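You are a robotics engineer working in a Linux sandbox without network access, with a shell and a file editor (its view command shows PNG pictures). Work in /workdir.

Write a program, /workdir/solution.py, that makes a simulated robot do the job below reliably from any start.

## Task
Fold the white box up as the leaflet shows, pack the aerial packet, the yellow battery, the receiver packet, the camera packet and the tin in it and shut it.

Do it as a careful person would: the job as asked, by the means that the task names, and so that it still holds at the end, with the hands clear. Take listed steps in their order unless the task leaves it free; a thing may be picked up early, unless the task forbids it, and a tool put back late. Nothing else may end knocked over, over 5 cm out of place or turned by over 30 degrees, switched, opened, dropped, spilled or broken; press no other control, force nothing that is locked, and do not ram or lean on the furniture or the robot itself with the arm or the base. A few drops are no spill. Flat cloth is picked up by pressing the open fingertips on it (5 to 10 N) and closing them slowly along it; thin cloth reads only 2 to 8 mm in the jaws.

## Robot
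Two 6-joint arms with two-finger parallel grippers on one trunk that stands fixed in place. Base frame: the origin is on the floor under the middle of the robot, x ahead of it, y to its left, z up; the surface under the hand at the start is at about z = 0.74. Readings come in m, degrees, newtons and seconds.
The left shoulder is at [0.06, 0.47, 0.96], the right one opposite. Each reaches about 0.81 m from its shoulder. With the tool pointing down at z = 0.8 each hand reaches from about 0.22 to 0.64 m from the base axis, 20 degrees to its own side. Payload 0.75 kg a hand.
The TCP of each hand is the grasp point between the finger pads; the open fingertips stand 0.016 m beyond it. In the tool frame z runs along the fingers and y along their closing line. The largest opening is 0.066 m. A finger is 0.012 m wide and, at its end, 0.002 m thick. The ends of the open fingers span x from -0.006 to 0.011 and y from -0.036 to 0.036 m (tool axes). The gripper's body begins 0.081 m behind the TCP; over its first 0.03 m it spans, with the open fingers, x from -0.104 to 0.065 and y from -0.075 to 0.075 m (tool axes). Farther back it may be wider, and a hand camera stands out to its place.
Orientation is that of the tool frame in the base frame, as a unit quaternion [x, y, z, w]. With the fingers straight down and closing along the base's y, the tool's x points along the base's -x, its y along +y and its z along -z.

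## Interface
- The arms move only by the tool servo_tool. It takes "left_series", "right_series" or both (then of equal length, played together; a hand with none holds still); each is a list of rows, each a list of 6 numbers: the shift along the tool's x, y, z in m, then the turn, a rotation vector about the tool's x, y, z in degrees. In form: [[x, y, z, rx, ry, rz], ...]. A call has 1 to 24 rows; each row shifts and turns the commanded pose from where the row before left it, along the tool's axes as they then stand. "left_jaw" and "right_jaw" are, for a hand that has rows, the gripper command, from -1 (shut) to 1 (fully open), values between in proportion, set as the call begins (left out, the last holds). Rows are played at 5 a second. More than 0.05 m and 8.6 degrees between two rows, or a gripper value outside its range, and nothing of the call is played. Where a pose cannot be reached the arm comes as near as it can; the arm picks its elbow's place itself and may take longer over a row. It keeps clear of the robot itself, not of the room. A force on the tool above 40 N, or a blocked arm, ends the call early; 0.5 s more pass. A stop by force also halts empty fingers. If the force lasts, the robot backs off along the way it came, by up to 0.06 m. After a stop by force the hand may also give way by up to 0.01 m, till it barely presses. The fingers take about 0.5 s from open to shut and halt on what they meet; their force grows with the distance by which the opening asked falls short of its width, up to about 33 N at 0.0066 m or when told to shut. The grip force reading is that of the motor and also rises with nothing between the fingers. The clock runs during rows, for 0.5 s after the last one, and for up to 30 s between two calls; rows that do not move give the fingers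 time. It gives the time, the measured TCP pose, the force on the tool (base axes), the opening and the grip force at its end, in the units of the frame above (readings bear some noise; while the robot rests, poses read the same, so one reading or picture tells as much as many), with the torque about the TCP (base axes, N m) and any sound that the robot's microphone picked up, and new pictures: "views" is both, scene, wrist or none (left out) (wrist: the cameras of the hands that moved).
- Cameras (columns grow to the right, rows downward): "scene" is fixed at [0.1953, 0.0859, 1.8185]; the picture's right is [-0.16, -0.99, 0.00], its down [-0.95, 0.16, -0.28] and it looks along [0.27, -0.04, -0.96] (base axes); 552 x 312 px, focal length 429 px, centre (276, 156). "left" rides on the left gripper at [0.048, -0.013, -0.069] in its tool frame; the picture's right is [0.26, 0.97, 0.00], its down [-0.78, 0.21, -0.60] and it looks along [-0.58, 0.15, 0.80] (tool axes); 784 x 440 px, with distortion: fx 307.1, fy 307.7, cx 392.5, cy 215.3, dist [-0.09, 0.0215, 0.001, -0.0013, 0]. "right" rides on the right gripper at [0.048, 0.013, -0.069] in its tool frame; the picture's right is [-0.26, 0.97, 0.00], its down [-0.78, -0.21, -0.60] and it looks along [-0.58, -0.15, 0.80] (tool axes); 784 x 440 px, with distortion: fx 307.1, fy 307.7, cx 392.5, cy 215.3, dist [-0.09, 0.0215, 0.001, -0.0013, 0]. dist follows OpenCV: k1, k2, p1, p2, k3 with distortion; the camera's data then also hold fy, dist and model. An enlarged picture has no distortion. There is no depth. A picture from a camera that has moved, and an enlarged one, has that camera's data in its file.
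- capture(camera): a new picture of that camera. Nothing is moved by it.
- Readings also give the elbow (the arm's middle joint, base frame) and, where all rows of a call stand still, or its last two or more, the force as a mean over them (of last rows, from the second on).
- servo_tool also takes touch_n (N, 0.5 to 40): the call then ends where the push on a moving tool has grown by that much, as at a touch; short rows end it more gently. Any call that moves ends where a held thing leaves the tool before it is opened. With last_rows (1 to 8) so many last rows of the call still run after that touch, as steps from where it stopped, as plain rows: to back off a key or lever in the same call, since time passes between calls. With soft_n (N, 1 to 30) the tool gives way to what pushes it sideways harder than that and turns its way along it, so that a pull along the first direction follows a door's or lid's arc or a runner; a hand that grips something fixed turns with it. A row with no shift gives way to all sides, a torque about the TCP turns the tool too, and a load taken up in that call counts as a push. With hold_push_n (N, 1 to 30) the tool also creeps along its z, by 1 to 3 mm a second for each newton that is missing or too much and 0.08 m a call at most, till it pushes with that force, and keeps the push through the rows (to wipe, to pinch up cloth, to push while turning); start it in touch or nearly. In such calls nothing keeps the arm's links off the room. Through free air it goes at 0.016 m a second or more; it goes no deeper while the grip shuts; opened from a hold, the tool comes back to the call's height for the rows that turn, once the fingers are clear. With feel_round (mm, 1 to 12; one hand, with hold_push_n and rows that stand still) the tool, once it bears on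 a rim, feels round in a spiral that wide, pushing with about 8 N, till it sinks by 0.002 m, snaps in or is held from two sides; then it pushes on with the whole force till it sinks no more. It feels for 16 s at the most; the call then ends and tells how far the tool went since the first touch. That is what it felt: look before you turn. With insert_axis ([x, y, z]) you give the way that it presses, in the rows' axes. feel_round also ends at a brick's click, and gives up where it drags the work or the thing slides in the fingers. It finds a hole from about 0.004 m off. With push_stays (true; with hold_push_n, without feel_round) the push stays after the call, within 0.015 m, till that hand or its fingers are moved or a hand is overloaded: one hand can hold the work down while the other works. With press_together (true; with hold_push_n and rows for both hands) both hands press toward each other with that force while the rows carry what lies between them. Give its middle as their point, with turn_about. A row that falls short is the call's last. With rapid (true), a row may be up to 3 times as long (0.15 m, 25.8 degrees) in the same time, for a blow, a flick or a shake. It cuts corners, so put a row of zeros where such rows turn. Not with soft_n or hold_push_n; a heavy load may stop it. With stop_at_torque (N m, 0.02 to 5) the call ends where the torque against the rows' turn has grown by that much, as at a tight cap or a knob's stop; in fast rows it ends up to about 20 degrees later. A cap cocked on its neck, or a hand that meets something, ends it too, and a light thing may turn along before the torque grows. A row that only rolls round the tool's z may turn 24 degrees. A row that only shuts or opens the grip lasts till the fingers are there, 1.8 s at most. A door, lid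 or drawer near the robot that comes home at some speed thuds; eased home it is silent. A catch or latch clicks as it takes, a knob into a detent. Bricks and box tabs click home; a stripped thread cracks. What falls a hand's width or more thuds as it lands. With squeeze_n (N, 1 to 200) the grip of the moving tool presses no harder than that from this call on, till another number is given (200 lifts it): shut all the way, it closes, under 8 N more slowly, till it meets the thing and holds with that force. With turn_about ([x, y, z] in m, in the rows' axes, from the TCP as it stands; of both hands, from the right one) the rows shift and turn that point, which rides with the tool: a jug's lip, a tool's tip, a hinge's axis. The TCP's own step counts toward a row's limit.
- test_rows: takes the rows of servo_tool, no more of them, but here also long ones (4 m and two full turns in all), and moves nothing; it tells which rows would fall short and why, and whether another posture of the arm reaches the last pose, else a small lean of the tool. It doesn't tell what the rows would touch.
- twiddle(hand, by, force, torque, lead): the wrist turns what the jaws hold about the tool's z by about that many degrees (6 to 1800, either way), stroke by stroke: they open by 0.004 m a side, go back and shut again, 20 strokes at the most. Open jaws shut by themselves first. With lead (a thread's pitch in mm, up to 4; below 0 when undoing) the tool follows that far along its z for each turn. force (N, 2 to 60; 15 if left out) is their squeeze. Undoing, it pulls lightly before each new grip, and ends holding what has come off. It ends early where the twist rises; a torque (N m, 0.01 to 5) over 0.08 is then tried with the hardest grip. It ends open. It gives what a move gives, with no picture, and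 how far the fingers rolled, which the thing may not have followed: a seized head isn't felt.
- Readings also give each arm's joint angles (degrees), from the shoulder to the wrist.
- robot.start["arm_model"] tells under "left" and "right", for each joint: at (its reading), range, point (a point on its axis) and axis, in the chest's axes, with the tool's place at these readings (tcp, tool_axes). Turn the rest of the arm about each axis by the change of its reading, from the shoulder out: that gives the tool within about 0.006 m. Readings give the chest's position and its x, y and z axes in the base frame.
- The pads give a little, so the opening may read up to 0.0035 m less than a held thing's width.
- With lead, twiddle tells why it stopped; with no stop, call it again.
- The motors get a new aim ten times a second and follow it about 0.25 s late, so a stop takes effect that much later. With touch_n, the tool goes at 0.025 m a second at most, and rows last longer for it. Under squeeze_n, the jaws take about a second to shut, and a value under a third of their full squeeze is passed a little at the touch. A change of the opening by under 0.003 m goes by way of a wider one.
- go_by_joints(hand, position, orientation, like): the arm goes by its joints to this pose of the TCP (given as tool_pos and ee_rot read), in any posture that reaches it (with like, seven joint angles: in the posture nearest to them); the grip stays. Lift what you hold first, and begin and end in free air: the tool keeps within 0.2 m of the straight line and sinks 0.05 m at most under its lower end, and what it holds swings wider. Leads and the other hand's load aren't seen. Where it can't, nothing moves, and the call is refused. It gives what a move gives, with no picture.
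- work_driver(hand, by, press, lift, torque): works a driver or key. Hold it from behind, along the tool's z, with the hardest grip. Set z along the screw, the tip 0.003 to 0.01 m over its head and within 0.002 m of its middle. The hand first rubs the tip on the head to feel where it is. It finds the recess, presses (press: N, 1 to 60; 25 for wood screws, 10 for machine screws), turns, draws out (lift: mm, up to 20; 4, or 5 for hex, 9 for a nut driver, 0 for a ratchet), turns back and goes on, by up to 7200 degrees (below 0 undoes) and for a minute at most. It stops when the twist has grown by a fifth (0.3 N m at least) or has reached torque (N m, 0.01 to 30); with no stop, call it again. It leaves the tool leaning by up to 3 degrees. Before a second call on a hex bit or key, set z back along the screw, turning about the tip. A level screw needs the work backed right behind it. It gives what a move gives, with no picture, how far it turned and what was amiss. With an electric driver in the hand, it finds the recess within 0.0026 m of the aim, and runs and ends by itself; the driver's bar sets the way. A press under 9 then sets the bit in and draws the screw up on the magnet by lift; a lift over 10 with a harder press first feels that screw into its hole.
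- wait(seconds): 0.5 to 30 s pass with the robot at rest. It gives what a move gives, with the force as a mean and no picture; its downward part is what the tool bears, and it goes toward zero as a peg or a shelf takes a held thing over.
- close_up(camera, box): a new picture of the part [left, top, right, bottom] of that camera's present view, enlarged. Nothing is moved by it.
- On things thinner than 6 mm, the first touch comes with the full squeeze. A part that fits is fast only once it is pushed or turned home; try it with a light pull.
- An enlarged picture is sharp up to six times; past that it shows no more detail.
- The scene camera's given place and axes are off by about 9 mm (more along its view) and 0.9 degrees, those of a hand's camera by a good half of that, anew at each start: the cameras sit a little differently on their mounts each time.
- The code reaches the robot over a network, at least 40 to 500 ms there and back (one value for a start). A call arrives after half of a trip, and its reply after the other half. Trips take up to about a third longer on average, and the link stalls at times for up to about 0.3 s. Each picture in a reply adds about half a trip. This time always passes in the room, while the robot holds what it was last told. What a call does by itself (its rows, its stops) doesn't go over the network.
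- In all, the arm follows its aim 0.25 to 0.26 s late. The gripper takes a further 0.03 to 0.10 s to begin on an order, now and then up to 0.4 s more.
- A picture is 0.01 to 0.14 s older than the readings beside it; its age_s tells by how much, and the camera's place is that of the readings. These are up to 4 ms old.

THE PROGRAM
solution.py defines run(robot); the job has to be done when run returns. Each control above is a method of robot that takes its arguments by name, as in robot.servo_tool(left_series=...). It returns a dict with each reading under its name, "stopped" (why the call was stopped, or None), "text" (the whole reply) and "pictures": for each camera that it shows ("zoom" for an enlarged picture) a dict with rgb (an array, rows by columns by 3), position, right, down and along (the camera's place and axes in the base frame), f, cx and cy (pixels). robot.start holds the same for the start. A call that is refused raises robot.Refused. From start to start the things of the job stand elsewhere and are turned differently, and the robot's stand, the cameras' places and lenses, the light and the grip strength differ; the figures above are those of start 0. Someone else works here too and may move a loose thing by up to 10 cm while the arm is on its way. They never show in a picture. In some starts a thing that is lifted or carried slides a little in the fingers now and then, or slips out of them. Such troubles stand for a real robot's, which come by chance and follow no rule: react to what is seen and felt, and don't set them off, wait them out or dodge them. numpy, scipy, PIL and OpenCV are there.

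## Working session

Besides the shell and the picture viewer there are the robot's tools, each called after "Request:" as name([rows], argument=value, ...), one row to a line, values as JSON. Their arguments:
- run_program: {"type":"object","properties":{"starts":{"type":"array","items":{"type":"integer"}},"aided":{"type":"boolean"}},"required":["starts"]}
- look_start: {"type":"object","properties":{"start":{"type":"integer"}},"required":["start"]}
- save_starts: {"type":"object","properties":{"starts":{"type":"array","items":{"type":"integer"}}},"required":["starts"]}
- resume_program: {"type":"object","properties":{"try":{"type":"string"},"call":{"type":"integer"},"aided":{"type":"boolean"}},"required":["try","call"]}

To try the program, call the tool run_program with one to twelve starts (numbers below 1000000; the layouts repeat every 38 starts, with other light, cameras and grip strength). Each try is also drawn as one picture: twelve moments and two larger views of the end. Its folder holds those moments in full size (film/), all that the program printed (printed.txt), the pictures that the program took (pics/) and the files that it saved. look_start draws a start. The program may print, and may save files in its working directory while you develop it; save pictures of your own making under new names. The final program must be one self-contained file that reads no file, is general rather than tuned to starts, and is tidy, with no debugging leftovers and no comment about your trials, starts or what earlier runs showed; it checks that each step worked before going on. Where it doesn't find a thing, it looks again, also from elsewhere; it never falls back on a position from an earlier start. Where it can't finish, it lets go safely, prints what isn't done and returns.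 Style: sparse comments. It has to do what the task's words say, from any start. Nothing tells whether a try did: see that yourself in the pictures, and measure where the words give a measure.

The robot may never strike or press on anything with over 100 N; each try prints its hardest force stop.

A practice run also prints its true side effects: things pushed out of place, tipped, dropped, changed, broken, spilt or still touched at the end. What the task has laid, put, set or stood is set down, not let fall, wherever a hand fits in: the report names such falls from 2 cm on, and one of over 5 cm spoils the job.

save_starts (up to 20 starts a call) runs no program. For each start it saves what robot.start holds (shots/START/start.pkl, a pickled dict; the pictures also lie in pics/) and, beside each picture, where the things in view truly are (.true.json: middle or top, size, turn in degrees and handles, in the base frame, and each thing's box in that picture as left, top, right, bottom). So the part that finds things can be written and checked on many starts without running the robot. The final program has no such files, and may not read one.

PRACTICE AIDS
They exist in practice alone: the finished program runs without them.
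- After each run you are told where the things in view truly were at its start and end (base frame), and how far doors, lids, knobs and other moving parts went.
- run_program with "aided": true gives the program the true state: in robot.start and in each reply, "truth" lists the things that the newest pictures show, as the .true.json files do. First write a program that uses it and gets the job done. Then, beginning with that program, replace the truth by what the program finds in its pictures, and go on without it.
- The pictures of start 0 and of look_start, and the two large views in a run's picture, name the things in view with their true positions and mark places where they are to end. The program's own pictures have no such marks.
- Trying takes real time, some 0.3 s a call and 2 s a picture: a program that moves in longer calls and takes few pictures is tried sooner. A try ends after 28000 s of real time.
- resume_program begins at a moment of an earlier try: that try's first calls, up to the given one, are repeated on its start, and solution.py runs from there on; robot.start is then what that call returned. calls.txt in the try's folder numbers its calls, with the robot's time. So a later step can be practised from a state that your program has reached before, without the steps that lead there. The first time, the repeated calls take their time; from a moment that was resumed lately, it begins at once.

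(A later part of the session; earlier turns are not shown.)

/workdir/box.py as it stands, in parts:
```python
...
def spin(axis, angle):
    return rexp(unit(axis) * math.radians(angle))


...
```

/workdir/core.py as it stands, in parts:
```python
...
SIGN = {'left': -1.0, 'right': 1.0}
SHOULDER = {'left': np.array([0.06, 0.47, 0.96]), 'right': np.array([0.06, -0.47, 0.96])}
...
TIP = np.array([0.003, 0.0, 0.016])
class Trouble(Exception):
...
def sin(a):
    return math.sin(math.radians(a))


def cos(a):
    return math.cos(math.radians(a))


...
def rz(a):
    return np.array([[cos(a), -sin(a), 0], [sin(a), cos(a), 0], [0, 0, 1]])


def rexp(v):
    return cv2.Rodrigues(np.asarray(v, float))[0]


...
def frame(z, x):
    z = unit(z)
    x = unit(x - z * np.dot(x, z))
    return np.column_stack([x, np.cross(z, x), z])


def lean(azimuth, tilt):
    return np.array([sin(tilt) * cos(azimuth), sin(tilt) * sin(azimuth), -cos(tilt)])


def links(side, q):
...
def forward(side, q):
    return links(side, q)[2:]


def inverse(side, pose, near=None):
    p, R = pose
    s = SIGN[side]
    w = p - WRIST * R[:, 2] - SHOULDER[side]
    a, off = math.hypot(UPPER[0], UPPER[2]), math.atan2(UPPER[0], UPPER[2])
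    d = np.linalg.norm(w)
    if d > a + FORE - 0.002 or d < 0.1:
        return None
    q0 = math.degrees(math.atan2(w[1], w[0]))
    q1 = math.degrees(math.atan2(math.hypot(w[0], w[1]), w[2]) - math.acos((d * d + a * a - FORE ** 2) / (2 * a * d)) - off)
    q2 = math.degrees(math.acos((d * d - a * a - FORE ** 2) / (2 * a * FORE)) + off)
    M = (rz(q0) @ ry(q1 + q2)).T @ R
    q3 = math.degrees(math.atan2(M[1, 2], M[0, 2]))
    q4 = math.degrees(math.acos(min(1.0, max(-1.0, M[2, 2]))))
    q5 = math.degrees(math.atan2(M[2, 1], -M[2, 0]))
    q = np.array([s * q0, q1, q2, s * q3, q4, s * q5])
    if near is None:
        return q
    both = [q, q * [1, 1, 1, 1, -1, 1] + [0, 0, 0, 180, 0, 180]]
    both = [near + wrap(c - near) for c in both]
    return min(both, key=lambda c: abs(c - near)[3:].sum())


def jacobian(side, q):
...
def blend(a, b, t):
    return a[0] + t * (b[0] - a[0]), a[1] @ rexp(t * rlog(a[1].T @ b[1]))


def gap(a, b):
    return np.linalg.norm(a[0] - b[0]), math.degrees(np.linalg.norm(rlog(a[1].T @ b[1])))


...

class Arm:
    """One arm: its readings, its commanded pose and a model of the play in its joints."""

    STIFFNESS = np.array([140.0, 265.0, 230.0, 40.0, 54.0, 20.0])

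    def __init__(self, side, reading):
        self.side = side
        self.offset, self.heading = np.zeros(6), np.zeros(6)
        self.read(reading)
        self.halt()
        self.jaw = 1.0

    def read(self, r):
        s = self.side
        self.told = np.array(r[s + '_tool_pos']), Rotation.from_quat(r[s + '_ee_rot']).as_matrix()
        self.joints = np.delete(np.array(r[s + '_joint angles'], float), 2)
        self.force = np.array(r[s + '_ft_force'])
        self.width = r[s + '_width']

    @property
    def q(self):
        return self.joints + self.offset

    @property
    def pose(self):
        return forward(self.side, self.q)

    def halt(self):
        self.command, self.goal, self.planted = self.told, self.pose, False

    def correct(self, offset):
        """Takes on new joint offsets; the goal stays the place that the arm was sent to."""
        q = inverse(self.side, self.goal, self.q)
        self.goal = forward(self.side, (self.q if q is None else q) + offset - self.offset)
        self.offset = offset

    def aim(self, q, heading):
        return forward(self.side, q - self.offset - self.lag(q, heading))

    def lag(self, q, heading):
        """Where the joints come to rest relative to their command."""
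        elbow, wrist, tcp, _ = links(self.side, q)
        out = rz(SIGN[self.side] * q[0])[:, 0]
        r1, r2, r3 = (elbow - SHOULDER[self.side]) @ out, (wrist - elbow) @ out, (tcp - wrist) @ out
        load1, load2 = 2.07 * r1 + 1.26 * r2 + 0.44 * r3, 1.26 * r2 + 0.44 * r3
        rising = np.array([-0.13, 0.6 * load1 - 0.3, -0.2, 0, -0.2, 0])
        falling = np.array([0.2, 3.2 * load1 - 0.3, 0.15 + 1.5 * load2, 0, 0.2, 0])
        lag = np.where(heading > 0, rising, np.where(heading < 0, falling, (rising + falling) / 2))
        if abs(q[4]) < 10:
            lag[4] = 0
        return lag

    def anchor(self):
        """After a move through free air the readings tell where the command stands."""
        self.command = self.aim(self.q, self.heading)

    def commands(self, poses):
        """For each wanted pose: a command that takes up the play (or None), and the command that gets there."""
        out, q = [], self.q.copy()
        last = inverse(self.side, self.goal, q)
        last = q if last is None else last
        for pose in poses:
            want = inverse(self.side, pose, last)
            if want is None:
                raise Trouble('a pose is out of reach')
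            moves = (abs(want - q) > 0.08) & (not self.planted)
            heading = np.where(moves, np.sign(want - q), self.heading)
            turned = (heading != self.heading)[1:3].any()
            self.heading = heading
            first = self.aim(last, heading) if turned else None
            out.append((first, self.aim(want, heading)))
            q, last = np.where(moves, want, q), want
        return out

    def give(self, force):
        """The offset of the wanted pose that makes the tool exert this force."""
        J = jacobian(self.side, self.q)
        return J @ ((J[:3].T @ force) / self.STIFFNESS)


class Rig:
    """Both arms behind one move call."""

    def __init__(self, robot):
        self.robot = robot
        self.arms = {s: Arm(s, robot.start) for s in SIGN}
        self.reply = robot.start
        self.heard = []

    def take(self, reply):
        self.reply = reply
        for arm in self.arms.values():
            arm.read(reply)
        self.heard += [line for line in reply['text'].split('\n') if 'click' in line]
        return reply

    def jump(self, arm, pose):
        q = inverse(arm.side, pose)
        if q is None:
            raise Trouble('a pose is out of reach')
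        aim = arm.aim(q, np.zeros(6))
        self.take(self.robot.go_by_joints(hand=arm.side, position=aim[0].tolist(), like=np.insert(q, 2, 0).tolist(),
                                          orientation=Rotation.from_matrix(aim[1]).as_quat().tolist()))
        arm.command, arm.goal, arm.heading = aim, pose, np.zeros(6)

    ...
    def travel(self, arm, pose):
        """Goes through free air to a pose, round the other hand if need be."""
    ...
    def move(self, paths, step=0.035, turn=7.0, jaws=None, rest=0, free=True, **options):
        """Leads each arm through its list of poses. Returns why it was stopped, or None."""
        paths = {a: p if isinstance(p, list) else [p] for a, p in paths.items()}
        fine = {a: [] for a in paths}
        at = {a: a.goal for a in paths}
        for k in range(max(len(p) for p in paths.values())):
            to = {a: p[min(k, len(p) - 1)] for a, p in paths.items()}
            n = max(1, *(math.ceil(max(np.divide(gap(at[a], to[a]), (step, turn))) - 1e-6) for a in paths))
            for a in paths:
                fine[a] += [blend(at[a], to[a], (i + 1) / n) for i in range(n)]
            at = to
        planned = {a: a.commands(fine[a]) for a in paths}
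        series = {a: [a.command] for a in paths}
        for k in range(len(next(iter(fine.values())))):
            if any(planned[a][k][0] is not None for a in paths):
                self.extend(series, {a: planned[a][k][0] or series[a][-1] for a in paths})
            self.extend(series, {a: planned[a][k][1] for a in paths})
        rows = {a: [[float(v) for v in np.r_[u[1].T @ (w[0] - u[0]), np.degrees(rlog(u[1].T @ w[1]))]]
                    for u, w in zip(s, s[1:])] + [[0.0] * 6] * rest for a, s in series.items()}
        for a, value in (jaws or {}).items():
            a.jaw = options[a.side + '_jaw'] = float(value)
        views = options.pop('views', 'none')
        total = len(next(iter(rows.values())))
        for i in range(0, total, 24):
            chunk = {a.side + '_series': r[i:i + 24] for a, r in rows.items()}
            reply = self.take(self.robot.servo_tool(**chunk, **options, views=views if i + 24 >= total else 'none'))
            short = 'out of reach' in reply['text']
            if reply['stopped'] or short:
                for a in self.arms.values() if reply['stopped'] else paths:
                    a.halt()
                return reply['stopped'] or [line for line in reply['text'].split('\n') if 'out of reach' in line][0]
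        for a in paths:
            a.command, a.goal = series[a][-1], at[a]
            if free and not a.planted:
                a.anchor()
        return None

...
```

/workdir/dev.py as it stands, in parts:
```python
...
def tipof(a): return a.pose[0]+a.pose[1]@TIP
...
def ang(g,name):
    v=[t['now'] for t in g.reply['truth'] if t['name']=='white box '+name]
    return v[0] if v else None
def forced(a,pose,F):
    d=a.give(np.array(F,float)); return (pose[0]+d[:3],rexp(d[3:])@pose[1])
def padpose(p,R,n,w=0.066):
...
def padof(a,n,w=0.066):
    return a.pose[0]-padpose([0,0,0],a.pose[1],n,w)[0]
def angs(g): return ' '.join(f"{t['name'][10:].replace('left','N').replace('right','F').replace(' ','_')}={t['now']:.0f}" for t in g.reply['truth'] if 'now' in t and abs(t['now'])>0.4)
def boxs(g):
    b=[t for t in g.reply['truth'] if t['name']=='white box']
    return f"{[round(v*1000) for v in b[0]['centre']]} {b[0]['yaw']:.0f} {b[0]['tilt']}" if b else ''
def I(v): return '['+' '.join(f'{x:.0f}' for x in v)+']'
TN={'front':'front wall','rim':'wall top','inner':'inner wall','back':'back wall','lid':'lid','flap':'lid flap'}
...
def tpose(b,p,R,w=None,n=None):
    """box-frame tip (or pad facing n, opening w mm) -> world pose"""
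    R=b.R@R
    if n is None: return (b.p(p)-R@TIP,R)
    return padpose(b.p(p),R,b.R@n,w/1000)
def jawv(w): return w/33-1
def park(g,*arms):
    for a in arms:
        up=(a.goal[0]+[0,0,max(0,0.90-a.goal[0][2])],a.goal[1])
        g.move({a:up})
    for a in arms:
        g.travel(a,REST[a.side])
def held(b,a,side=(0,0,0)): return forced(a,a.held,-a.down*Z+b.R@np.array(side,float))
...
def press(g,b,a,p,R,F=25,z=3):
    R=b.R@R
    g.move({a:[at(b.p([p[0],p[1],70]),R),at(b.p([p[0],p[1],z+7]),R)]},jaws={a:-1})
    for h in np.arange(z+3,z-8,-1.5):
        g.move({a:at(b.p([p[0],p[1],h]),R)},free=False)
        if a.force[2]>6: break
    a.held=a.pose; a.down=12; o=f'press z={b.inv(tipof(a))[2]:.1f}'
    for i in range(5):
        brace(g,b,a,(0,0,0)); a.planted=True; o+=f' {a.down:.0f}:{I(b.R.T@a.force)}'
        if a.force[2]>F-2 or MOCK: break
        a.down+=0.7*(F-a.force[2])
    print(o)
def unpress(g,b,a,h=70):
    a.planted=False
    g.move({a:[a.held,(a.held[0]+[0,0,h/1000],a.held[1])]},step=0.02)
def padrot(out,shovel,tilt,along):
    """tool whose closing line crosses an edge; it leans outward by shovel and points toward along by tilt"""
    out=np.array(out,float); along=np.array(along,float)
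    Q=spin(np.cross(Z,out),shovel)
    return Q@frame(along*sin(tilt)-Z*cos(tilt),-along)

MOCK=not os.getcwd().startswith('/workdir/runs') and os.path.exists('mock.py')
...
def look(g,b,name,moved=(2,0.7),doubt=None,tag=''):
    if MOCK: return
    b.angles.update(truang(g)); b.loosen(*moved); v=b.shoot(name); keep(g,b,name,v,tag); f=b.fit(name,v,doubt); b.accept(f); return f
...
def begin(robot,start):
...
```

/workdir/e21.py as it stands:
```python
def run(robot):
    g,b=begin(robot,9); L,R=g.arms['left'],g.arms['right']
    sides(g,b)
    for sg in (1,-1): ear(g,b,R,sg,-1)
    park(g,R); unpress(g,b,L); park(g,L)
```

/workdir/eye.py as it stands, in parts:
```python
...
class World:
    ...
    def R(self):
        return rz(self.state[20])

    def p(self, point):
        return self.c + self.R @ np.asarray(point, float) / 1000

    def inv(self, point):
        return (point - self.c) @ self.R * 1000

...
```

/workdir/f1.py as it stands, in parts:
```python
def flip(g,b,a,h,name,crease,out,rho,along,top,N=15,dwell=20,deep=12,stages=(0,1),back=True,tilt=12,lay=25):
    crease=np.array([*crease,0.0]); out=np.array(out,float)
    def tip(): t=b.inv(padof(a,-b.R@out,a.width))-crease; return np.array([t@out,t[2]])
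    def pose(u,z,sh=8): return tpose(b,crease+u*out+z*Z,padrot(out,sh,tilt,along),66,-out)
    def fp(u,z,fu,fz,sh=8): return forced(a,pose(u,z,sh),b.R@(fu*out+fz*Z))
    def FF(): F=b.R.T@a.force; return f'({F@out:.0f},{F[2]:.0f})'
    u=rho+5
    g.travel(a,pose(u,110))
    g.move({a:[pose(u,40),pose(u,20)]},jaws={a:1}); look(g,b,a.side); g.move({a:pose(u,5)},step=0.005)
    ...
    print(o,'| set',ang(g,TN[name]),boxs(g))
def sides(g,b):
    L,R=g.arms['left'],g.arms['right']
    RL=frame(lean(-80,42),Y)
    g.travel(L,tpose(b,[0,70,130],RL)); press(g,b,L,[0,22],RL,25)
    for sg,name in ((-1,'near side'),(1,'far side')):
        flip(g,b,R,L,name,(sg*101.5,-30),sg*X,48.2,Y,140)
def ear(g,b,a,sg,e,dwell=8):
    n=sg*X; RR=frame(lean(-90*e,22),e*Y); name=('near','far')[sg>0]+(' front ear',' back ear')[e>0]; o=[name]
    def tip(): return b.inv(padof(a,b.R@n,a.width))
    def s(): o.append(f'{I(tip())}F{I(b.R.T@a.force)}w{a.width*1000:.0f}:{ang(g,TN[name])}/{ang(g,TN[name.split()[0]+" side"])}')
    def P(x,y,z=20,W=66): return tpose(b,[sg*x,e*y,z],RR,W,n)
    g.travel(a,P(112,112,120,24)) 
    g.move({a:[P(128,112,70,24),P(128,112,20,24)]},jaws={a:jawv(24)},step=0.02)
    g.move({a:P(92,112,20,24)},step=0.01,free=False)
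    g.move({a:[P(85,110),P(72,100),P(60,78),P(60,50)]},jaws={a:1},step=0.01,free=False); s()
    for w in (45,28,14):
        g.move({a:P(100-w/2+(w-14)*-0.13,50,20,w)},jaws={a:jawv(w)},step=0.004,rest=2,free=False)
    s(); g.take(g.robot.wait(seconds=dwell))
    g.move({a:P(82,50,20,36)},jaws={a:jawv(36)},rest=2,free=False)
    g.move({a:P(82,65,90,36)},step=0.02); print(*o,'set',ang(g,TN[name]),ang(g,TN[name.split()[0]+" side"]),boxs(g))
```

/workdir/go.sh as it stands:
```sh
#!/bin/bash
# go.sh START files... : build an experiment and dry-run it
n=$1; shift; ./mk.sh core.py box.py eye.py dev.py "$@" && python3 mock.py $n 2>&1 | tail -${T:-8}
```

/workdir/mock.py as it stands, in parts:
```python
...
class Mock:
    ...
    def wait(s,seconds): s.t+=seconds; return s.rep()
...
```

```bash
cd /workdir; python3 - <<'E'
s=open('f1.py').read()
i=s.index('def flip'); j=s.index('def sides')
s='''class Lever:
    def __init__(s,g,b,a,h,name,crease,out,rho,along,tilt=12):
        s.__dict__.update(g=g,b=b,a=a,h=h,name=name,crease=np.array([*crease,0.0]),out=np.array(out,float),rho=rho,along=along,tilt=tilt,log=name+':')
    def tip(s): t=s.b.inv(padof(s.a,-s.b.R@s.out,s.a.width))-s.crease; return np.array([t@s.out,t[2]])
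    def force(s): F=s.b.R.T@s.a.force; return np.array([F@s.out,F[2]])
    def pose(s,p,F=(0,0),sh=8):
        return forced(s.a,tpose(s.b,s.crease+p[0]*s.out+p[1]*Z,padrot(s.out,sh,s.tilt,s.along),66,-s.out),s.b.R@(F[0]*s.out+F[1]*Z))
    def go(s,path,brace=0,**k): return s.g.move({s.a:path,s.h:held(s.b,s.h,s.out*brace)},**{'step':0.005,'free':False,**k})
    def note(s,t=''): s.log+=f' {t}{I(s.tip())}{I(s.force())}:{ang(s.g,TN[s.name])}'
    def meet(s):
        u=s.rho+5
        s.go([s.pose((u,30)),s.pose((u,5))],step=0.012,free=True)
        for z in np.arange(3,-6,-1.5):
            s.go(s.pose((u,z)))
            if s.force()[1]>6: break
        z0=s.tip()[1]
        for i in range(6):
            up=s.tip()[0]; s.go(s.pose((up-1,z0),(-min(3+2*i,6),-1)),3)
            if i>1 and up-s.tip()[0]<0.6 or s.tip()[0]<s.rho-8: break
        s.pivot=np.array([s.tip()[0]-s.rho,z0]); s.note('met')
    def arc(s,th,n,t,r=None,sh=8):
        e=np.array([cos(th),sin(th)])
        return s.pose(s.pivot+(r or s.rho)*e,-n*e+t*np.array([-e[1],e[0]]),sh)
    def pry(s,want,upto):
        n=8; th=1
        for i in range(20):
            s.go(s.arc(th,n,1),min(0.5*n,8)); d=s.tip()-s.pivot; r=np.linalg.norm(d); now=math.degrees(math.atan2(d[1],d[0])); N=s.force()@d/r
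            s.log+=f' {now:.0f}/{ang(s.g,TN[s.name])}/{N:.0f}'
            if now>upto or r<s.rho-7: break
            n+=np.clip(0.6*(want-N),-3,4)
            if N>want-3 or now>3: th+=4
        s.th,s.n=th,n; s.log+=f' n={n:.0f} r={r:.0f} L{I(s.b.R.T@s.h.force)}'
        return r>s.rho-7
    def leave(s):
        t=s.tip(); s.go([s.pose(t+[3,2]),s.pose((s.rho+8,t[1]+2))],step=0.01,free=True); s.note('set')
    def swing(s,top,dwell=20,deep=12,lay=25,back=True):
        def sh(th): return np.interp(th,[60,top],[8,lay])
        def P(th): return s.arc(th,s.n*np.clip((75-th)/40,0,1),1+th/40,s.rho-deep*np.clip((th-40)/35,0,1),sh(th))
        for part in np.array_split(np.linspace(s.th+4,top,18),3):
            s.go([P(th) for th in part],4,step=0.008); s.note()
        if dwell: s.g.take(s.g.robot.wait(seconds=dwell))
        r=s.rho-deep
        if back: s.go([s.pose((r*cos(th),r*sin(th)+3),sh=sh(th)) for th in np.arange(top-15,55,-15)]+[s.pose((r*cos(55)+5,75)),s.pose((30,110))],step=0.012,free=True)
def flip(g,b,a,h,name,crease,out,rho,along,top,N=17,**k):
    s=Lever(g,b,a,h,name,crease,out,rho,along)
    g.travel(a,s.pose((rho+5,110))); g.move({a:s.pose((rho+5,30))},jaws={a:1})
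    for i in range(4):
        look(g,b,a.side,(3,1)); s.meet()
        if MOCK: s.pivot[:]=0; s.th,s.n=25,10; break
        if ang(g,TN[name])>2.5:
            if s.pry(12,20): break
        else: s.pry(N+i,21)
        s.leave(); print(s.log,boxs(g)); s.log=''; s.go(s.pose((rho+5,30)),free=True)
    else: raise Trouble('no lift')
    s.swing(top,**k); print(s.log,'| set',ang(g,TN[name]),boxs(g)); return s
'''+s[j:]
open('f1.py','w').write(s)
E
T=3 ./go.sh 9 f1.py e21.py
```

```text
  call 33 left ['table']
  call 35 left ['table']
mock ok: calls 61 time 162 pictures 0
```

Request:
run_program(starts=[9], aided=true)

```text
start 9: the program ran to its end; ended at 264 s after 173 calls; force stops 1, the hardest at 40 N; side effects: none; picture: runs/036_start9/film.png
truly, at the start (base frame, m): white box middle [0.406, -0.065, 0.741], turned -5.0 degrees; aerial packet middle [0.555, 0.364, 0.751], turned 133.0 degrees; white box inside top [0.407, -0.064, 0.743], turned -5.0 degrees; yellow battery middle [0.314, -0.41, 0.75], turned 108.0 degrees; receiver packet middle [0.301, 0.372, 0.75], turned -95.0 degrees; camera packet middle [0.367, 0.508, 0.751], turned -70.0 degrees; tin middle [0.48, -0.374, 0.751], turned -159.0 degrees; white box lid flap middle [0.432, 0.236, 0.741], turned to 0.0 degrees (shut 90.0, open 0.0); white box lid middle [0.424, 0.14, 0.741], turned to 0.0 degrees (shut 90.0, open 0.0); white box left lid wing middle [0.309, 0.153, 0.741], turned to 0.0 degrees (shut 90.0, open 0.0); white box right lid wing middle [0.539, 0.134, 0.741], turned to 0.0 degrees (shut 90.0, open 0.0); white box left front ear middle [0.272, -0.162, 0.741], turned to -0.0 degrees (shut 90.0, open 0.0); white box back wall middle [0.415, 0.04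, 0.741], turned to -0.0 degrees (shut 90.0, open 0.0); white box front wall middle [0.397, -0.171, 0.741], turned to -0.0 degrees (shut 90.0, open 0.0); white box wall top middle [0.395, -0.198, 0.741], turned to -0.0 degrees (shut 90.0, open 0.0); white box left side middle [0.281, -0.055, 0.741], turned to 0.0 degrees (shut 90.0, open 0.0)
truly, at the end (base frame, m): white box middle [0.445, -0.03, 0.741], turned 0.0 degrees; aerial packet middle [0.555, 0.364, 0.751], turned 133.0 degrees; white box inside top [0.445, -0.028, 0.743], turned 0.0 degrees; yellow battery middle [0.314, -0.41, 0.75], turned 108.0 degrees; receiver packet middle [0.301, 0.372, 0.75], turned -95.0 degrees; camera packet middle [0.367, 0.508, 0.751], turned -70.0 degrees; tin middle [0.48, -0.374, 0.751], turned -159.0 degrees; white box left front ear middle [0.341, -0.138, 0.765], turned to 1.3 degrees (shut 90.0, open 0.0); white box lid flap middle [0.444, 0.272, 0.742], turned to 0.0 degrees (shut 90.0, open 0.0); white box left lid wing middle [0.329, 0.179, 0.742], turned to 0.0 degrees (shut 90.0, open 0.0); white box inner wall middle [0.445, -0.19, 0.743], turned to 1.3 degrees (shut 90.0, open 0.0); white box lid middle [0.444, 0.176, 0.742], turned to -0.0 degrees (shut 90.0, open 0.0); white box wall top middle [0.445, -0.163, 0.742], turned to 1.2 degrees (shut 90.0, open 0.0); white box front wall middle [0.445, -0.136, 0.742], turned to 0.1 degrees (shut 90.0, open 0.0); white box left back ear middle [0.34, 0.075, 0.765], turned to -0.8 degrees (shut 90.0, open 0.0); white box back wall middle [0.444, 0.076, 0.742], turned to 0.0 degrees (shut 90.0, open 0.0)
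truly, parts that move: white box lid flap turns from 90 (shut) to 0 (open) degrees: 0 at the start, 0 to 0 on the way, 0 at the end; white box lid turns from 90 (shut) to 0 (open) degrees: 0 at the start, -0.3 to 0 on the way, -0 at the end; white box left lid wing turns from 90 (shut) to 0 (open) degrees: 0 at the start, 0 to 0 on the way, 0 at the end; white box right lid wing turns from 90 (shut) to 0 (open) degrees: 0 at the start, 0 to 0 on the way, 0 at the end; white box left front ear turns from 90 (shut) to 0 (open) degrees: -0 at the start, -10.7 to 12.8 on the way, 1.3 at the end; white box back wall turns from 90 (shut) to 0 (open) degrees: -0 at the start, -0 to 1.1 on the way, 0 at the end; white box front wall turns from 90 (shut) to 0 (open) degrees: -0 at the start, -3.4 to 0.3 on the way, 0.1 at the end; white box wall top turns from 90 (shut) to 0 (open) degrees: -0 at the start, -0 to 1.3 on the way, 1.2 at the end
press z=6.8 12:[4 -4 15] 19:[5 -6 21] 22:[3 -4 22] 24:[7 -5 25]
near side: met[47 1][14 6]:-0.0 0/0.3/12 0/0.5/17 1/0.7/15 4/3.3/16 6/5.7/16 9/8.5/15 27/0.1/-2 n=14 r=32 L[11 1 30] set[56 16][-1 -3]:0.1 [407, -66, 741] -4 0
 met[47 1][13 4]:0.0 1/0.6/14 2/0.7/15 2/0.9/17 4/3.0/15 6/5.2/16 8/7.9/17 12/12.1/17 16/14.6/18 19/17.9/17 23/21.7/17 n=17 r=47 L[13 1 25] set[56 21][-2 -2]:5.0 [408, -66, 741] -3 0
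 met[47 1][13 6]:4.8 1/4.9/12 1/5.1/13 4/8.4/10 7/12.4/11 11/16.1/10 15/20.0/12 20/24.4/9 23/27.3/13 n=13 r=47 L[10 1 29] [18 37][7 4]:67.8 [-8 38][4 4]:104.1 [-27 28][3 7]:137.8 | set 83.2 [408, -66, 741] -3 0
far side: met[46 3][11 1]:3.7 3/1.9/14 8/7.6/13 10/10.3/13 15/14.9/17 18/0.1/7 22/0.1/6 n=5 r=37 L[-5 -1 29] set[58 17][-10 1]:0.1 [407, -68, 741] -4 0
 met[46 7][7 -2]:7.9 3/3.4/10 8/9.0/20 9/9.4/16 10/9.8/7 14/13.6/16 19/0.1/5 24/0.1/5 n=8 r=25 L[-4 -1 31] set[55 11][-9 -0]:0.1 [404, -70, 741] -6 0
 met[45 4][20 -3]:4.7 2/2.1/9 0/0.1/16 10/8.8/18 11/9.7/1 9/9.3/16 13/12.9/12 18/15.6/14 22/20.1/8 n=5 r=46 L[-6 -1 30] [8 34][6 -1]:3.5 [-16 33][-4 2]:3.5 [-37 19][-5 1]:3.5 | set 3.5 [402, -71, 741] -7 0
far front ear [58 -49 20]F[-5 -5 1]w66:-0.0/3.5 [92 -49 19]F[-5 -4 2]w14:-0.0/3.5 set -0.0 3.5 [402, -71, 741] -7 0
!! 239.2 stopped in row 13 (right hand): the force on the tool passed its limit at 40 N (the readin
near front ear [-76 -77 7]F[2 3 0]w66:2.9/106.9 [-90 -51 21]F[1 -0 0]w13:1.3/83.2 set 1.3 83.2 [446, -28, 741] 0 0
```

```bash
cd /workdir
python3 - <<'E'
s=open('core.py').read()
i=s.index('class Arm:'); j=s.index('class Rig:')
s=s[:i]+'''class Arm:
    """One arm: its readings, its commanded pose and a model of the give and play in its joints."""

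    STIFFNESS = np.array([140.0, 265.0, 230.0, 40.0, 54.0, 20.0])
    FRICTION = np.array([0.5, 4.0, 1.8, 0.15, 0.2, 0.2])

    def __init__(self, side, reading):
        self.side = side
        self.offset, self.heading = np.zeros(6), np.zeros(6)
        self.read(reading)
        self.halt()

    def read(self, r):
        s = self.side
        self.told = np.array(r[s + '_tool_pos']), Rotation.from_quat(r[s + '_ee_rot']).as_matrix()
        self.joints = np.delete(np.array(r[s + '_joint angles'], float), 2)
        self.force, self.moment = np.array(r[s + '_ft_force']), np.array(r[s + '_moment'])
        self.width = r[s + '_width']

    @property
    def q(self):
        return self.joints + self.offset

    @property
    def pose(self):
        return forward(self.side, self.q)

    def halt(self):
        self.command, self.goal, self.load = self.told, self.pose, np.zeros(3)

    def correct(self, offset):
        """Takes on new joint offsets; the goal stays the place that the arm was sent to."""
        q = inverse(self.side, self.goal, self.q)
        self.goal = forward(self.side, (self.q if q is None else q) + offset - self.offset)
        self.offset = offset

    def levers(self, q, point=TIP):
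        """The joints' torques for each newton at a point of the tool."""
        J = jacobian(self.side, q)
        return J[:3].T + np.cross(J[3:].T, forward(self.side, q)[1] @ point)

    def feel(self, point=TIP):
        """The force on a point of the tool, trusting most the joints that have least friction."""
        torques = jacobian(self.side, self.joints).T @ np.r_[self.force, self.moment]
        return np.linalg.lstsq(self.levers(self.joints, point) / self.FRICTION[:, None], torques / self.FRICTION, rcond=None)[0]

    def lag(self, q, heading):
        """Where the joints come to rest relative to their command."""
        elbow, wrist, tcp, _ = links(self.side, q)
        out = rz(SIGN[self.side] * q[0])[:, 0]
        r1, r2, r3 = (elbow - SHOULDER[self.side]) @ out, (wrist - elbow) @ out, (tcp - wrist) @ out
        load1, load2 = 2.07 * r1 + 1.26 * r2 + 0.44 * r3, 1.26 * r2 + 0.44 * r3
        rising = np.array([-0.13, 0.6 * load1 - 0.3, -0.2, 0, -0.2, 0])
        falling = np.array([0.2, 3.2 * load1 - 0.3, 0.15 + 1.5 * load2, 0, 0.2, 0])
        lag = np.where(heading > 0, rising, np.where(heading < 0, falling, (rising + falling) / 2))
        if abs(q[4]) < 10:
            lag[4] = 0
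        return lag

    def aim(self, q, heading, load=None):
        give = 0 if load is None else np.degrees(self.levers(q) @ load / self.STIFFNESS)
        return forward(self.side, q - self.offset - self.lag(q, heading) + give)

    def anchor(self):
        """After a move through free air the readings tell where the command stands."""
        self.command = self.aim(self.q, self.heading)

    def commands(self, steps):
        """For each wanted pose and push: a command that takes up the play (or None), and the command that gets there."""
        last = inverse(self.side, self.goal, self.q)
        last = self.q if last is None else last
        out, q = [], last if self.load.any() else self.q
        for p, R, load in steps:
            want = inverse(self.side, (p, R), last)
            if want is None:
                raise Trouble('a pose is out of reach')
            moves = abs(want - q) > 0.08
            heading = np.where(moves, np.sign(want - q), self.heading)
            turned = (heading != self.heading)[1:3].any()
            out.append((self.aim(last, heading, self.load) if turned else None, self.aim(want, heading, load)))
            q, last, self.heading, self.load = np.where(moves, want, q), want, heading, load
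        return out


'''+s[j:]
s=s.replace("arm.command, arm.goal, arm.heading = aim, pose, np.zeros(6)","arm.command, arm.goal, arm.heading, arm.load = aim, pose[:2], np.zeros(6), np.zeros(3)")
s=s.replace("    p, R = pose\n    s = SIGN[side]\n    w =","    p, R = pose[:2]\n    s = SIGN[side]\n    w =")
old=s[s.index('        """Leads each arm through its list'):s.index('        planned = ')]
new='''        """Leads each arm through its poses, which may end with a force to exert. Returns why it was stopped, or None."""
        paths = {a: [(*p, np.zeros(3))[:3] for p in (path if isinstance(path, list) else [path])] for a, path in paths.items()}
        fine = {a: [] for a in paths}
        at = {a: (*a.goal, a.load) for a in paths}
        for k in range(max(len(p) for p in paths.values())):
            to = {a: p[min(k, len(p) - 1)] for a, p in paths.items()}
            sizes = [np.r_[gap(at[a], to[a]), np.linalg.norm(to[a][2] - at[a][2])] / (step, turn, 5) for a in paths]
            n = max(1, math.ceil(np.max(sizes) - 1e-6))
            for a in paths:
                fine[a] += [(*blend(at[a], to[a], t), (1 - t) * at[a][2] + t * to[a][2]) for t in np.arange(1, n + 1) / n]
            at = to
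'''
s=s.replace(old,new)
s=s.replace("a.jaw = options[a.side + '_jaw']","options[a.side + '_jaw']")
s=s.replace("a.command, a.goal = series[a][-1], at[a]\n            if free and not a.planted:","a.command, a.goal = series[a][-1], at[a][:2]\n            if free and not a.load.any():")
open('core.py','w').write(s)
s=open('dev.py').read()
s=s.replace("    d=a.give(np.array(F,float)); return (pose[0]+d[:3],rexp(d[3:])@pose[1])","    return (pose[0],pose[1],np.array(F,float))")
s=s.replace("a.planted=True; ","").replace("    a.planted=False\n","")
s=s.replace("{a.down:.0f}:{I(b.R.T@a.force)}'","{a.down:.0f}:{I(b.R.T@a.force)}{I(b.R.T@a.feel())}'").replace("a.held=a.pose; a.down=12","a.held=a.goal; a.down=12")
open('dev.py','w').write(s)
s=open('f1.py').read()
s=s.replace("def force(s): F=s.b.R.T@s.a.force;","def force(s,raw=False): F=s.b.R.T@(s.a.force if raw else s.a.feel());")
s=s.replace("if s.force()[1]>6: break","if s.force(True)[1]>6: break")
s=s.replace("s.log+=f' {now:.0f}/{ang(s.g,TN[s.name])}/{N:.0f}'","s.log+=f' {now:.0f}/{ang(s.g,TN[s.name]):.0f}/{n:.0f}>{N:.0f}'")
s=s.replace("L{I(s.b.R.T@s.h.force)}'","L{I(s.b.R.T@s.h.feel())}'")
s=s.replace("""        look(g,b,a.side,(3,1)); s.meet()
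""","""        look(g,b,a.side,(3,1)); was=ang(g,TN[name]); s.meet()
""").replace("if ang(g,TN[name])>2.5:","if was>2.5:").replace("N=17,","N=15,").replace("s.pry(12,20)","s.pry(10,20)")
i=s.index('def ear')
s=s[:i]+'''def ear(g,b,a,sg,e,dwell=8):
    n=sg*X; name=('near','far')[sg>0]+(' front ear',' back ear')[e>0]; o=[name]
    R1=spin(np.cross(Z,n),10)@frame(lean(-90*e,15),e*Y); R2=frame(lean(-90*e,22),e*Y)
    def s(): o.append(f'{I(b.inv(tipof(a)))}F{I(b.R.T@a.feel())}w{a.width*1000:.0f}:{ang(g,TN[name])}/{ang(g,TN[name.split()[0]+" side"])}')
    def O(x,y,z=14): return tpose(b,[sg*x,e*y,z],R1,66,-n)
    def P(x,y,z=16,W=66): return tpose(b,[sg*x,e*y,z],R2,W,n)
    g.travel(a,O(122,120,110)); g.move({a:O(122,120,70)},jaws={a:1}); look(g,b,a.side,(3,1))
    g.move({a:O(122,120)},step=0.02)
    g.move({a:[O(100,122),O(80,115),O(66,98),O(60,80),O(62,62)]},step=0.01,free=False); s()
    g.move({a:[O(60,90),O(70,125),O(75,150)]},step=0.015); s()
    g.move({a:P(62,145)},step=0.02)
    g.move({a:[P(62,110),P(60,78),P(60,50)]},step=0.01,free=False); s()
    for w in (45,28,14):
        g.move({a:P(100-w/2+(w-14)*-0.13,50,16,w)},jaws={a:jawv(w)},step=0.004,rest=2,free=False)
    s(); g.take(g.robot.wait(seconds=dwell))
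    g.move({a:P(82,50,16,36)},jaws={a:jawv(36)},rest=2,free=False)
    g.move({a:P(82,65,90,36)},step=0.02); print(*o,'set',ang(g,TN[name]),ang(g,TN[name.split()[0]+" side"]),boxs(g))
'''
open('f1.py','w').write(s)
E
T=8 ./go.sh 9 f1.py e21.py
```

```text
  call 15 left ['table']
  call 16 left ['table']
  call 16 right ['hands 8']
  call 18 left ['hands 8', 'table']
  call 21 right ['stretched 29']
  call 22 right ['stretched 30']
  call 53 right ['hands 4']
mock ok: calls 68 time 172 pictures 0
```

```bash
cd /workdir && cat > e21.py <<'E'
def run(robot):
    g,b=begin(robot,9); L,R=g.arms['left'],g.arms['right']
    sides(g,b); unpress(g,b,L,20); press(g,b,L,[0,60],frame(lean(-80,42),Y),18)
    for sg in (1,-1): ear(g,b,R,sg,-1)
    park(g,R); unpress(g,b,L); park(g,L)
E
T=3 ./go.sh 9 f1.py e21.py
```

```text
  call 22 right ['stretched 30']
  call 42 left ['table']
mock ok: calls 74 time 181 pictures 0
```

Request:
run_program(starts=[9], aided=true)

```text
start 9: the program ran to its end; ended at 248 s after 159 calls; force stops 0; side effects: none; picture: runs/037_start9/film.png
truly, at the start (base frame, m): white box middle [0.406, -0.065, 0.741], turned -5.0 degrees; aerial packet middle [0.555, 0.364, 0.751], turned 133.0 degrees; white box inside top [0.407, -0.064, 0.743], turned -5.0 degrees; yellow battery middle [0.314, -0.41, 0.75], turned 108.0 degrees; receiver packet middle [0.301, 0.372, 0.75], turned -95.0 degrees; camera packet middle [0.367, 0.508, 0.751], turned -70.0 degrees; tin middle [0.48, -0.374, 0.751], turned -159.0 degrees; white box lid flap middle [0.432, 0.236, 0.741], turned to 0.0 degrees (shut 90.0, open 0.0); white box lid middle [0.424, 0.14, 0.741], turned to 0.0 degrees (shut 90.0, open 0.0); white box left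 lid wing middle [0.309, 0.153, 0.741], turned to 0.0 degrees (shut 90.0, open 0.0); white box right lid wing middle [0.539, 0.134, 0.741], turned to 0.0 degrees (shut 90.0, open 0.0); white box left front ear middle [0.272, -0.162, 0.741], turned to -0.0 degrees (shut 90.0, open 0.0); white box back wall middle [0.415, 0.04, 0.741], turned to -0.0 degrees (shut 90.0, open 0.0); white box front wall middle [0.397, -0.171, 0.741], turned to -0.0 degrees (shut 90.0, open 0.0); white box wall top middle [0.395, -0.198, 0.741], turned to -0.0 degrees (shut 90.0, open 0.0); white box left side middle [0.281, -0.055, 0.741], turned to 0.0 degrees (shut 90.0, open 0.0)
truly, at the end (base frame, m): white box middle [0.403, -0.069, 0.741], turned -6.0 degrees; aerial packet middle [0.555, 0.364, 0.751], turned 133.0 degrees; white box inside top [0.403, -0.067, 0.743], turned -6.0 degrees; yellow battery middle [0.314, -0.41, 0.75], turned 108.0 degrees; receiver packet middle [0.301, 0.372, 0.75], turned -95.0 degrees; camera packet middle [0.367, 0.508, 0.751], turned -70.0 degrees; tin middle [0.48, -0.374, 0.751], turned -159.0 degrees; white box inner wall middle [0.387, -0.228, 0.742], turned to -0.0 degrees (shut 90.0, open 0.0); white box wall top middle [0.39, -0.201, 0.742], turned to -0.0 degrees (shut 90.0, open 0.0); white box lid flap middle [0.432, 0.232, 0.742], turned to 0.0 degrees (shut 90.0, open 0.0); white box left front ear middle [0.315, -0.133, 0.773], turned to 100.2 degrees (shut 90.0, open 0.0); white box front wall middle [0.392, -0.174, 0.742], turned to 0.0 degrees (shut 90.0, open 0.0); white box right front ear middle [0.475, -0.149, 0.772], turned to 100.0 degrees (shut 90.0, open 0.0); white box left lid wing middle [0.308, 0.151, 0.742],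 turned to -0.0 degrees (shut 90.0, open 0.0); white box lid middle [0.423, 0.137, 0.742], turned to -0.0 degrees (shut 90.0, open 0.0); white box left side middle [0.295, -0.058, 0.765], turned to 73.5 degrees (shut 90.0, open 0.0)
truly, parts that move: white box lid flap turns from 90 (shut) to 0 (open) degrees: 0 at the start, 0 to 0 on the way, 0 at the end; white box lid turns from 90 (shut) to 0 (open) degrees: 0 at the start, -0.1 to 0 on the way, -0 at the end; white box left lid wing turns from 90 (shut) to 0 (open) degrees: 0 at the start, 0 to 0 on the way, -0 at the end; white box right lid wing turns from 90 (shut) to 0 (open) degrees: 0 at the start, 0 to 0 on the way, -0 at the end; white box left front ear turns from 90 (shut) to 0 (open) degrees: -0 at the start, -5.8 to 168.6 on the way, 100.2 at the end; white box back wall turns from 90 (shut) to 0 (open) degrees: -0 at the start, -0 to 0.2 on the way, 0 at the end; white box front wall turns from 90 (shut) to 0 (open) degrees: -0 at the start, -0 to 0.1 on the way, 0 at the end; white box wall top turns from 90 (shut) to 0 (open) degrees: -0 at the start, -0 to -0 on the way, -0 at the end
press z=7.1 12:[6 -6 17][5 -6 18] 18:[8 -8 21][6 -7 20] 20:[6 -7 24][6 -7 23]
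near side: met[53 0][12 14]:0.1 0/0/8>5 0/0/12>10 1/0/15>14 1/1/16>11 2/1/18>14 4/3/18>16 9/7/18>14 11/9/18>18 13/12/17>14 17/14/17>14 18/16/18>13 23/20/19>15 n=19 r=42 L[17 -5 23] set[56 17][-1 -1]:4.9 [407, -66, 741] -4 0
 met[53 0][12 15]:4.9 1/5/8>7 1/5/10>10 1/5/10>7 5/8/11>8 10/12/13>8 12/14/14>12 16/18/12>8 20/21/14>12 22/24/12>7 n=12 r=42 L[12 -5 23] [27 33][9 3]:56.7 [-3 35][4 1]:97.4 [-23 26][3 6]:135.2 | set 81.7 [406, -65, 741] -3 0
far side: met[38 10][-1 -2]:0.5 6/0/8>9 n=8 r=35 L[-9 5 30] set[56 8][-6 1]:0.1 [406, -65, 741] -3 0
 met[47 3][18 -3]:2.7 6/5/8>11 9/8/11>22 11/10/8>15 14/13/9>19 16/14/7>14 21/19/8>16 24/23/9>15 n=9 r=45 L[-9 1 28] set[58 19][-8 0]:5.2 [404, -68, 741] -5 0
 met[46 6][18 -3]:12.6 8/13/8>8 14/18/9>15 16/20/6>17 16/21/3>7 20/24/5>10 24/27/5>13 n=5 r=47 L[-4 -2 27] [19 40][12 1]:65.2 [-8 39][-0 1]:101.9 [-28 27][-0 4]:137.1 | set 83.2 [403, -68, 741] -6 0
press z=7.3 12:[0 0 19][-1 1 20]
far front ear [29 -57 21]F[-4 -4 1]w66:144.3/83.9 [41 -145 20]F[4 2 -2]w66:73.3/76.7 [92 -43 18]F[-5 -4 -0]w66:132.6/76.7 [99 -43 18]F[-4 -3 1]w14:166.6/82.2 set 100.2 74.4 [403, -69, 741] -6 0
near front ear [-29 -59 22]F[-2 -4 1]w66:143.5/82.0 [-43 -145 20]F[2 3 -1]w66:73.0/75.2 [-94 -46 21]F[-2 -3 0]w66:131.3/75.2 [-102 -47 17]F[1 1 1]w17:164.9/78.4 set 100.6 73.5 [403, -69, 741] -6 0
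```

```bash
cd /workdir
python3 - <<'E'
s=open('f1.py').read()
i=s.index("        for i in range(6):\n            up=s.tip()"); j=s.index("    def arc")
s=s[:i]+"        s.pivot=np.array([-1.5,z0]); s.go(s.arc(0,8,-3),4); s.note('met')\n"+s[j:]
s=s.replace("u=s.rho+5\n        s.go([","u=s.rho+3\n        s.go([")
s=s.replace("top,N=15,**k):\n    s=Lever(g,b,a,h,name,crease,out,rho,along)","top,N=15,tilt=12,**k):\n    s=Lever(g,b,a,h,name,crease,out,rho,along,tilt)")
s=s.replace("48.2,Y,140)","48.2,Y,140,tilt=(12,35)[sg>0])")
s+='''
def short(g,*names): return '/'.join('-' if ang(g,TN[k]) is None else f'{ang(g,TN[k]):.0f}' for k in names)
def front(g,b,a,h):
    s=Lever(g,b,a,h,'front',(0,-81.7),-Y,101,X,0)
    g.travel(a,s.pose((106,110))); g.move({a:s.pose((106,30))},jaws={a:1})
    look(g,b,a.side,(3,1)); s.meet(); s.pry(12,35); s.leave(); print(s.log,short(g,'front','rim','inner'),boxs(g))
    def P(p,al,w): return tpose(b,[0,-81.7+p[0],p[1]],padrot(-Y,al,0,X),w,-Y)
    def tip(): return b.inv(padof(a,-b.R@Y,a.width))[1:]+[81.7,0]
    load=np.zeros(2)
    def step(p,al,w,brace,tag,**k):
        nonlocal load
        g.move({a:forced(a,P(p,al,max(w,2)),b.R@np.r_[0,load]),h:held(b,h,-Y*brace)},jaws={a:jawv(w)},step=0.008,free=False,**k)
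        err=np.array(p)-tip(); load=np.clip(load+0.4*err,-14,14)
        print(tag,I(tip()),I(err),I((b.R.T@a.feel())[1:]),f'w{a.width*1000:.0f}',short(g,'front','rim','inner'),short(g,'near side','near front ear','far side','far front ear'))
    g.move({a:[P((-125,70),30,2),P((-125,25),45,2),P((-110,9),45,2)]},jaws={a:-1},step=0.02)
    g.move({a:[P((-78*cos(t),1.5+78*sin(t)),45,2) for t in (7,20,35,50)]},step=0.01,free=False)
    for t in (65,80): step((-80*cos(t),1.5+80*sin(t)),45,56,3,t)
    for f in range(0,181,15):
        B=np.array([0,49.4])+6.9*np.array([sin(f/2),cos(f/2)])+30*np.array([sin(f),cos(f)])+1.5*np.array([-cos(f),sin(f)])
        A=np.array([-1.5-np.interp(f,[0,75],[36,0]),np.interp(f,[0,90,135,180],[40,32,28,20])])
        d=B-A; step(B,math.degrees(math.atan2(d[1],d[0])),min(66,np.linalg.norm(d)-(f>150)*3),5,f)
    step(B,-3,0,3,'shut',rest=4); look(g,b,a.side)
    load*=0; step(B+[8,0],0,28,0,'open',rest=3)
    g.move({a:P(B+[8,90],0,28)}); print(angs(g),boxs(g))
'''
open('f1.py','w').write(s)
E
cat > e22.py <<'E'
def run(robot):
    g,b=begin(robot,9); L,R=g.arms['left'],g.arms['right']
    RL=frame(lean(-80,42),Y)
    g.travel(L,tpose(b,[0,70,130],RL)); press(g,b,L,[0,30],RL,22)
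    front(g,b,R,L)
    park(g,R); unpress(g,b,L); park(g,L)
E
T=8 ./go.sh 9 f1.py e22.py
```

```text
mock ok: calls 39 time 61 pictures 0
```

Request:
resume_program(try="037_start9", call=159, aided=true)

```text
start 9: the program ran to its end; ended at 319 s after 55 calls; force stops 2, the hardest at 44 N; side effects: none; picture: runs/038_start9/film.png
truly, at the start (base frame, m): white box middle [0.406, -0.065, 0.741], turned -5.0 degrees; aerial packet middle [0.555, 0.364, 0.751], turned 133.0 degrees; white box inside top [0.407, -0.064, 0.743], turned -5.0 degrees; yellow battery middle [0.314, -0.41, 0.75], turned 108.0 degrees; receiver packet middle [0.301, 0.372, 0.75], turned -95.0 degrees; camera packet middle [0.367, 0.508, 0.751], turned -70.0 degrees; tin middle [0.48, -0.374, 0.751], turned -159.0 degrees; white box lid flap middle [0.432, 0.236, 0.741], turned to 0.0 degrees (shut 90.0, open 0.0); white box lid middle [0.424, 0.14, 0.741], turned to 0.0 degrees (shut 90.0, open 0.0); white box left lid wing middle [0.309, 0.153, 0.741], turned to 0.0 degrees (shut 90.0, open 0.0); white box right lid wing middle [0.539, 0.134, 0.741], turned to 0.0 degrees (shut 90.0, open 0.0); white box left front ear middle [0.272, -0.162, 0.741], turned to -0.0 degrees (shut 90.0, open 0.0); white box back wall middle [0.415, 0.04, 0.741], turned to -0.0 degrees (shut 90.0, open 0.0); white box front wall middle [0.397, -0.171, 0.741], turned to -0.0 degrees (shut 90.0, open 0.0); white box wall top middle [0.395, -0.198, 0.741], turned to -0.0 degrees (shut 90.0, open 0.0); white box left side middle [0.281, -0.055, 0.741], turned to 0.0 degrees (shut 90.0, open 0.0)
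truly, at the end (base frame, m): white box middle [0.405, -0.066, 0.741], turned -4.0 degrees; aerial packet middle [0.555, 0.364, 0.751], turned 133.0 degrees; white box inside top [0.405, -0.064, 0.743], turned -4.0 degrees; yellow battery middle [0.314, -0.41, 0.75], turned 108.0 degrees; receiver packet middle [0.301, 0.372, 0.75], turned -95.0 degrees; camera packet middle [0.367, 0.508, 0.751], turned -70.0 degrees; tin middle [0.48, -0.374, 0.751], turned -159.0 degrees; white box inner wall middle [0.397, -0.164, 0.809], turned to 1.5 degrees (shut 90.0, open 0.0); white box wall top middle [0.397, -0.174, 0.784], turned to 54.8 degrees (shut 90.0, open 0.0); white box front wall middle [0.398, -0.161, 0.761], turned to 54.7 degrees (shut 90.0, open 0.0); white box lid flap middle [0.428, 0.236, 0.742], turned to 0.0 degrees (shut 90.0, open 0.0); white box left front ear middle [0.323, -0.133, 0.769], turned to 100.2 degrees (shut 90.0, open 0.0); white box left lid wing middle [0.306, 0.152, 0.742], turned to -0.0 degrees (shut 90.0, open 0.0); white box right front ear middle [0.475, -0.144, 0.769], turned to 100.0 degrees (shut 90.0, open 0.0); white box lid middle [0.421, 0.14, 0.742], turned to -0.0 degrees (shut 90.0, open 0.0); white box left side middle [0.3, -0.058, 0.765], turned to 81.9 degrees (shut 90.0, open 0.0)
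truly, parts that move: white box lid flap turns from 90 (shut) to 0 (open) degrees: 0 at the start, 0 to 0 on the way, 0 at the end; white box lid turns from 90 (shut) to 0 (open) degrees: 0 at the start, -0.1 to 0 on the way, -0 at the end; white box left lid wing turns from 90 (shut) to 0 (open) degrees: 0 at the start, 0 to 0 on the way, -0 at the end; white box right lid wing turns from 90 (shut) to 0 (open) degrees: 0 at the start, 0 to 0 on the way, -0 at the end; white box left front ear turns from 90 (shut) to 0 (open) degrees: -0 at the start, -5.8 to 168.6 on the way, 100.2 at the end; white box back wall turns from 90 (shut) to 0 (open) degrees: -0 at the start, -0 to 0.2 on the way, 0 at the end; white box front wall turns from 90 (shut) to 0 (open) degrees: -0 at the start, -0 to 97.5 on the way, 54.7 at the end; white box wall top turns from 90 (shut) to 0 (open) degrees: -0 at the start, -0 to 98.1 on the way, 54.8 at the end
press z=6.9 12:[5 -6 18][5 -6 19] 15:[4 -5 21][4 -5 20]
front: met[100 -0][17 7]:0.0 0/0/8>13 2/2/7>11 7/4/8>13 11/5/7>11 16/7/8>11 20/9/8>9 25/10/10>9 31/10/12>5 37/9/16>2 n=16 r=92 L[2 7 20] set[109 56][-3 -2]:0.5 0/16/-1 [402, -68, 741] -6 0
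65 [-34 76] [-0 -2] [-2 3] w56 44/38/9 74/100/74/100
80 [-17 80] [3 0] [-6 6] w56 55/40/9 74/100/74/100
0 [-4 86] [2 1] [-1 1] w58 69/32/6 74/100/74/100
15 [8 87] [-0 -2] [-3 3] w60 76/32/6 74/100/74/100
30 [16 85] [-1 -2] [-4 6] w60 82/32/6 74/100/74/100
45 [24 80] [-1 -2] [-2 7] w57 88/35/7 74/100/74/100
60 [30 74] [-1 -2] [-3 7] w53 94/36/7 74/104/75/104
75 [34 65] [-1 -1] [-4 8] w46 96/46/10 74/116/74/117
90 [35 61] [-1 -6] [-4 9] w44 97/51/11 74/120/74/123
105 [36 59] [-1 -11] [-8 24] w40 98/55/12 76/125/74/127
120 [37 58] [-4 -19] [-9 32] w36 97/56/12 76/126/75/128
135 [37 58] [-8 -26] [-3 33] w31 97/58/12 77/127/76/129
150 [35 54] [-12 -28] [3 35] w26 95/68/11 81/131/81/132
165 [18 49] [-2 -27] [1 36] w14 83/98/0 90/125/91/127
!! 304.0 stopped in row 2 (right hand): the force on the tool passed its limit at 44 N (the reading
180 [18 50] [-9 -31] [-2 5] w13 82/95/4 90/121/90/123
!! 305.8 stopped in row 7 (right hand): the force on the tool passed its limit at 43 N (the reading
shut [10 51] [-2 -31] [-2 5] w0 73/98/6 89/112/89/113
open [28 48] [-11 -29] [-4 34] w27 92/88/5 92/125/92/124
inner_wall=2 wall_top=55 N_side=82 front_wall=55 F_side=83 N_back_ear=-1 F_front_ear=100 [405, -65, 741] -4 0
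```

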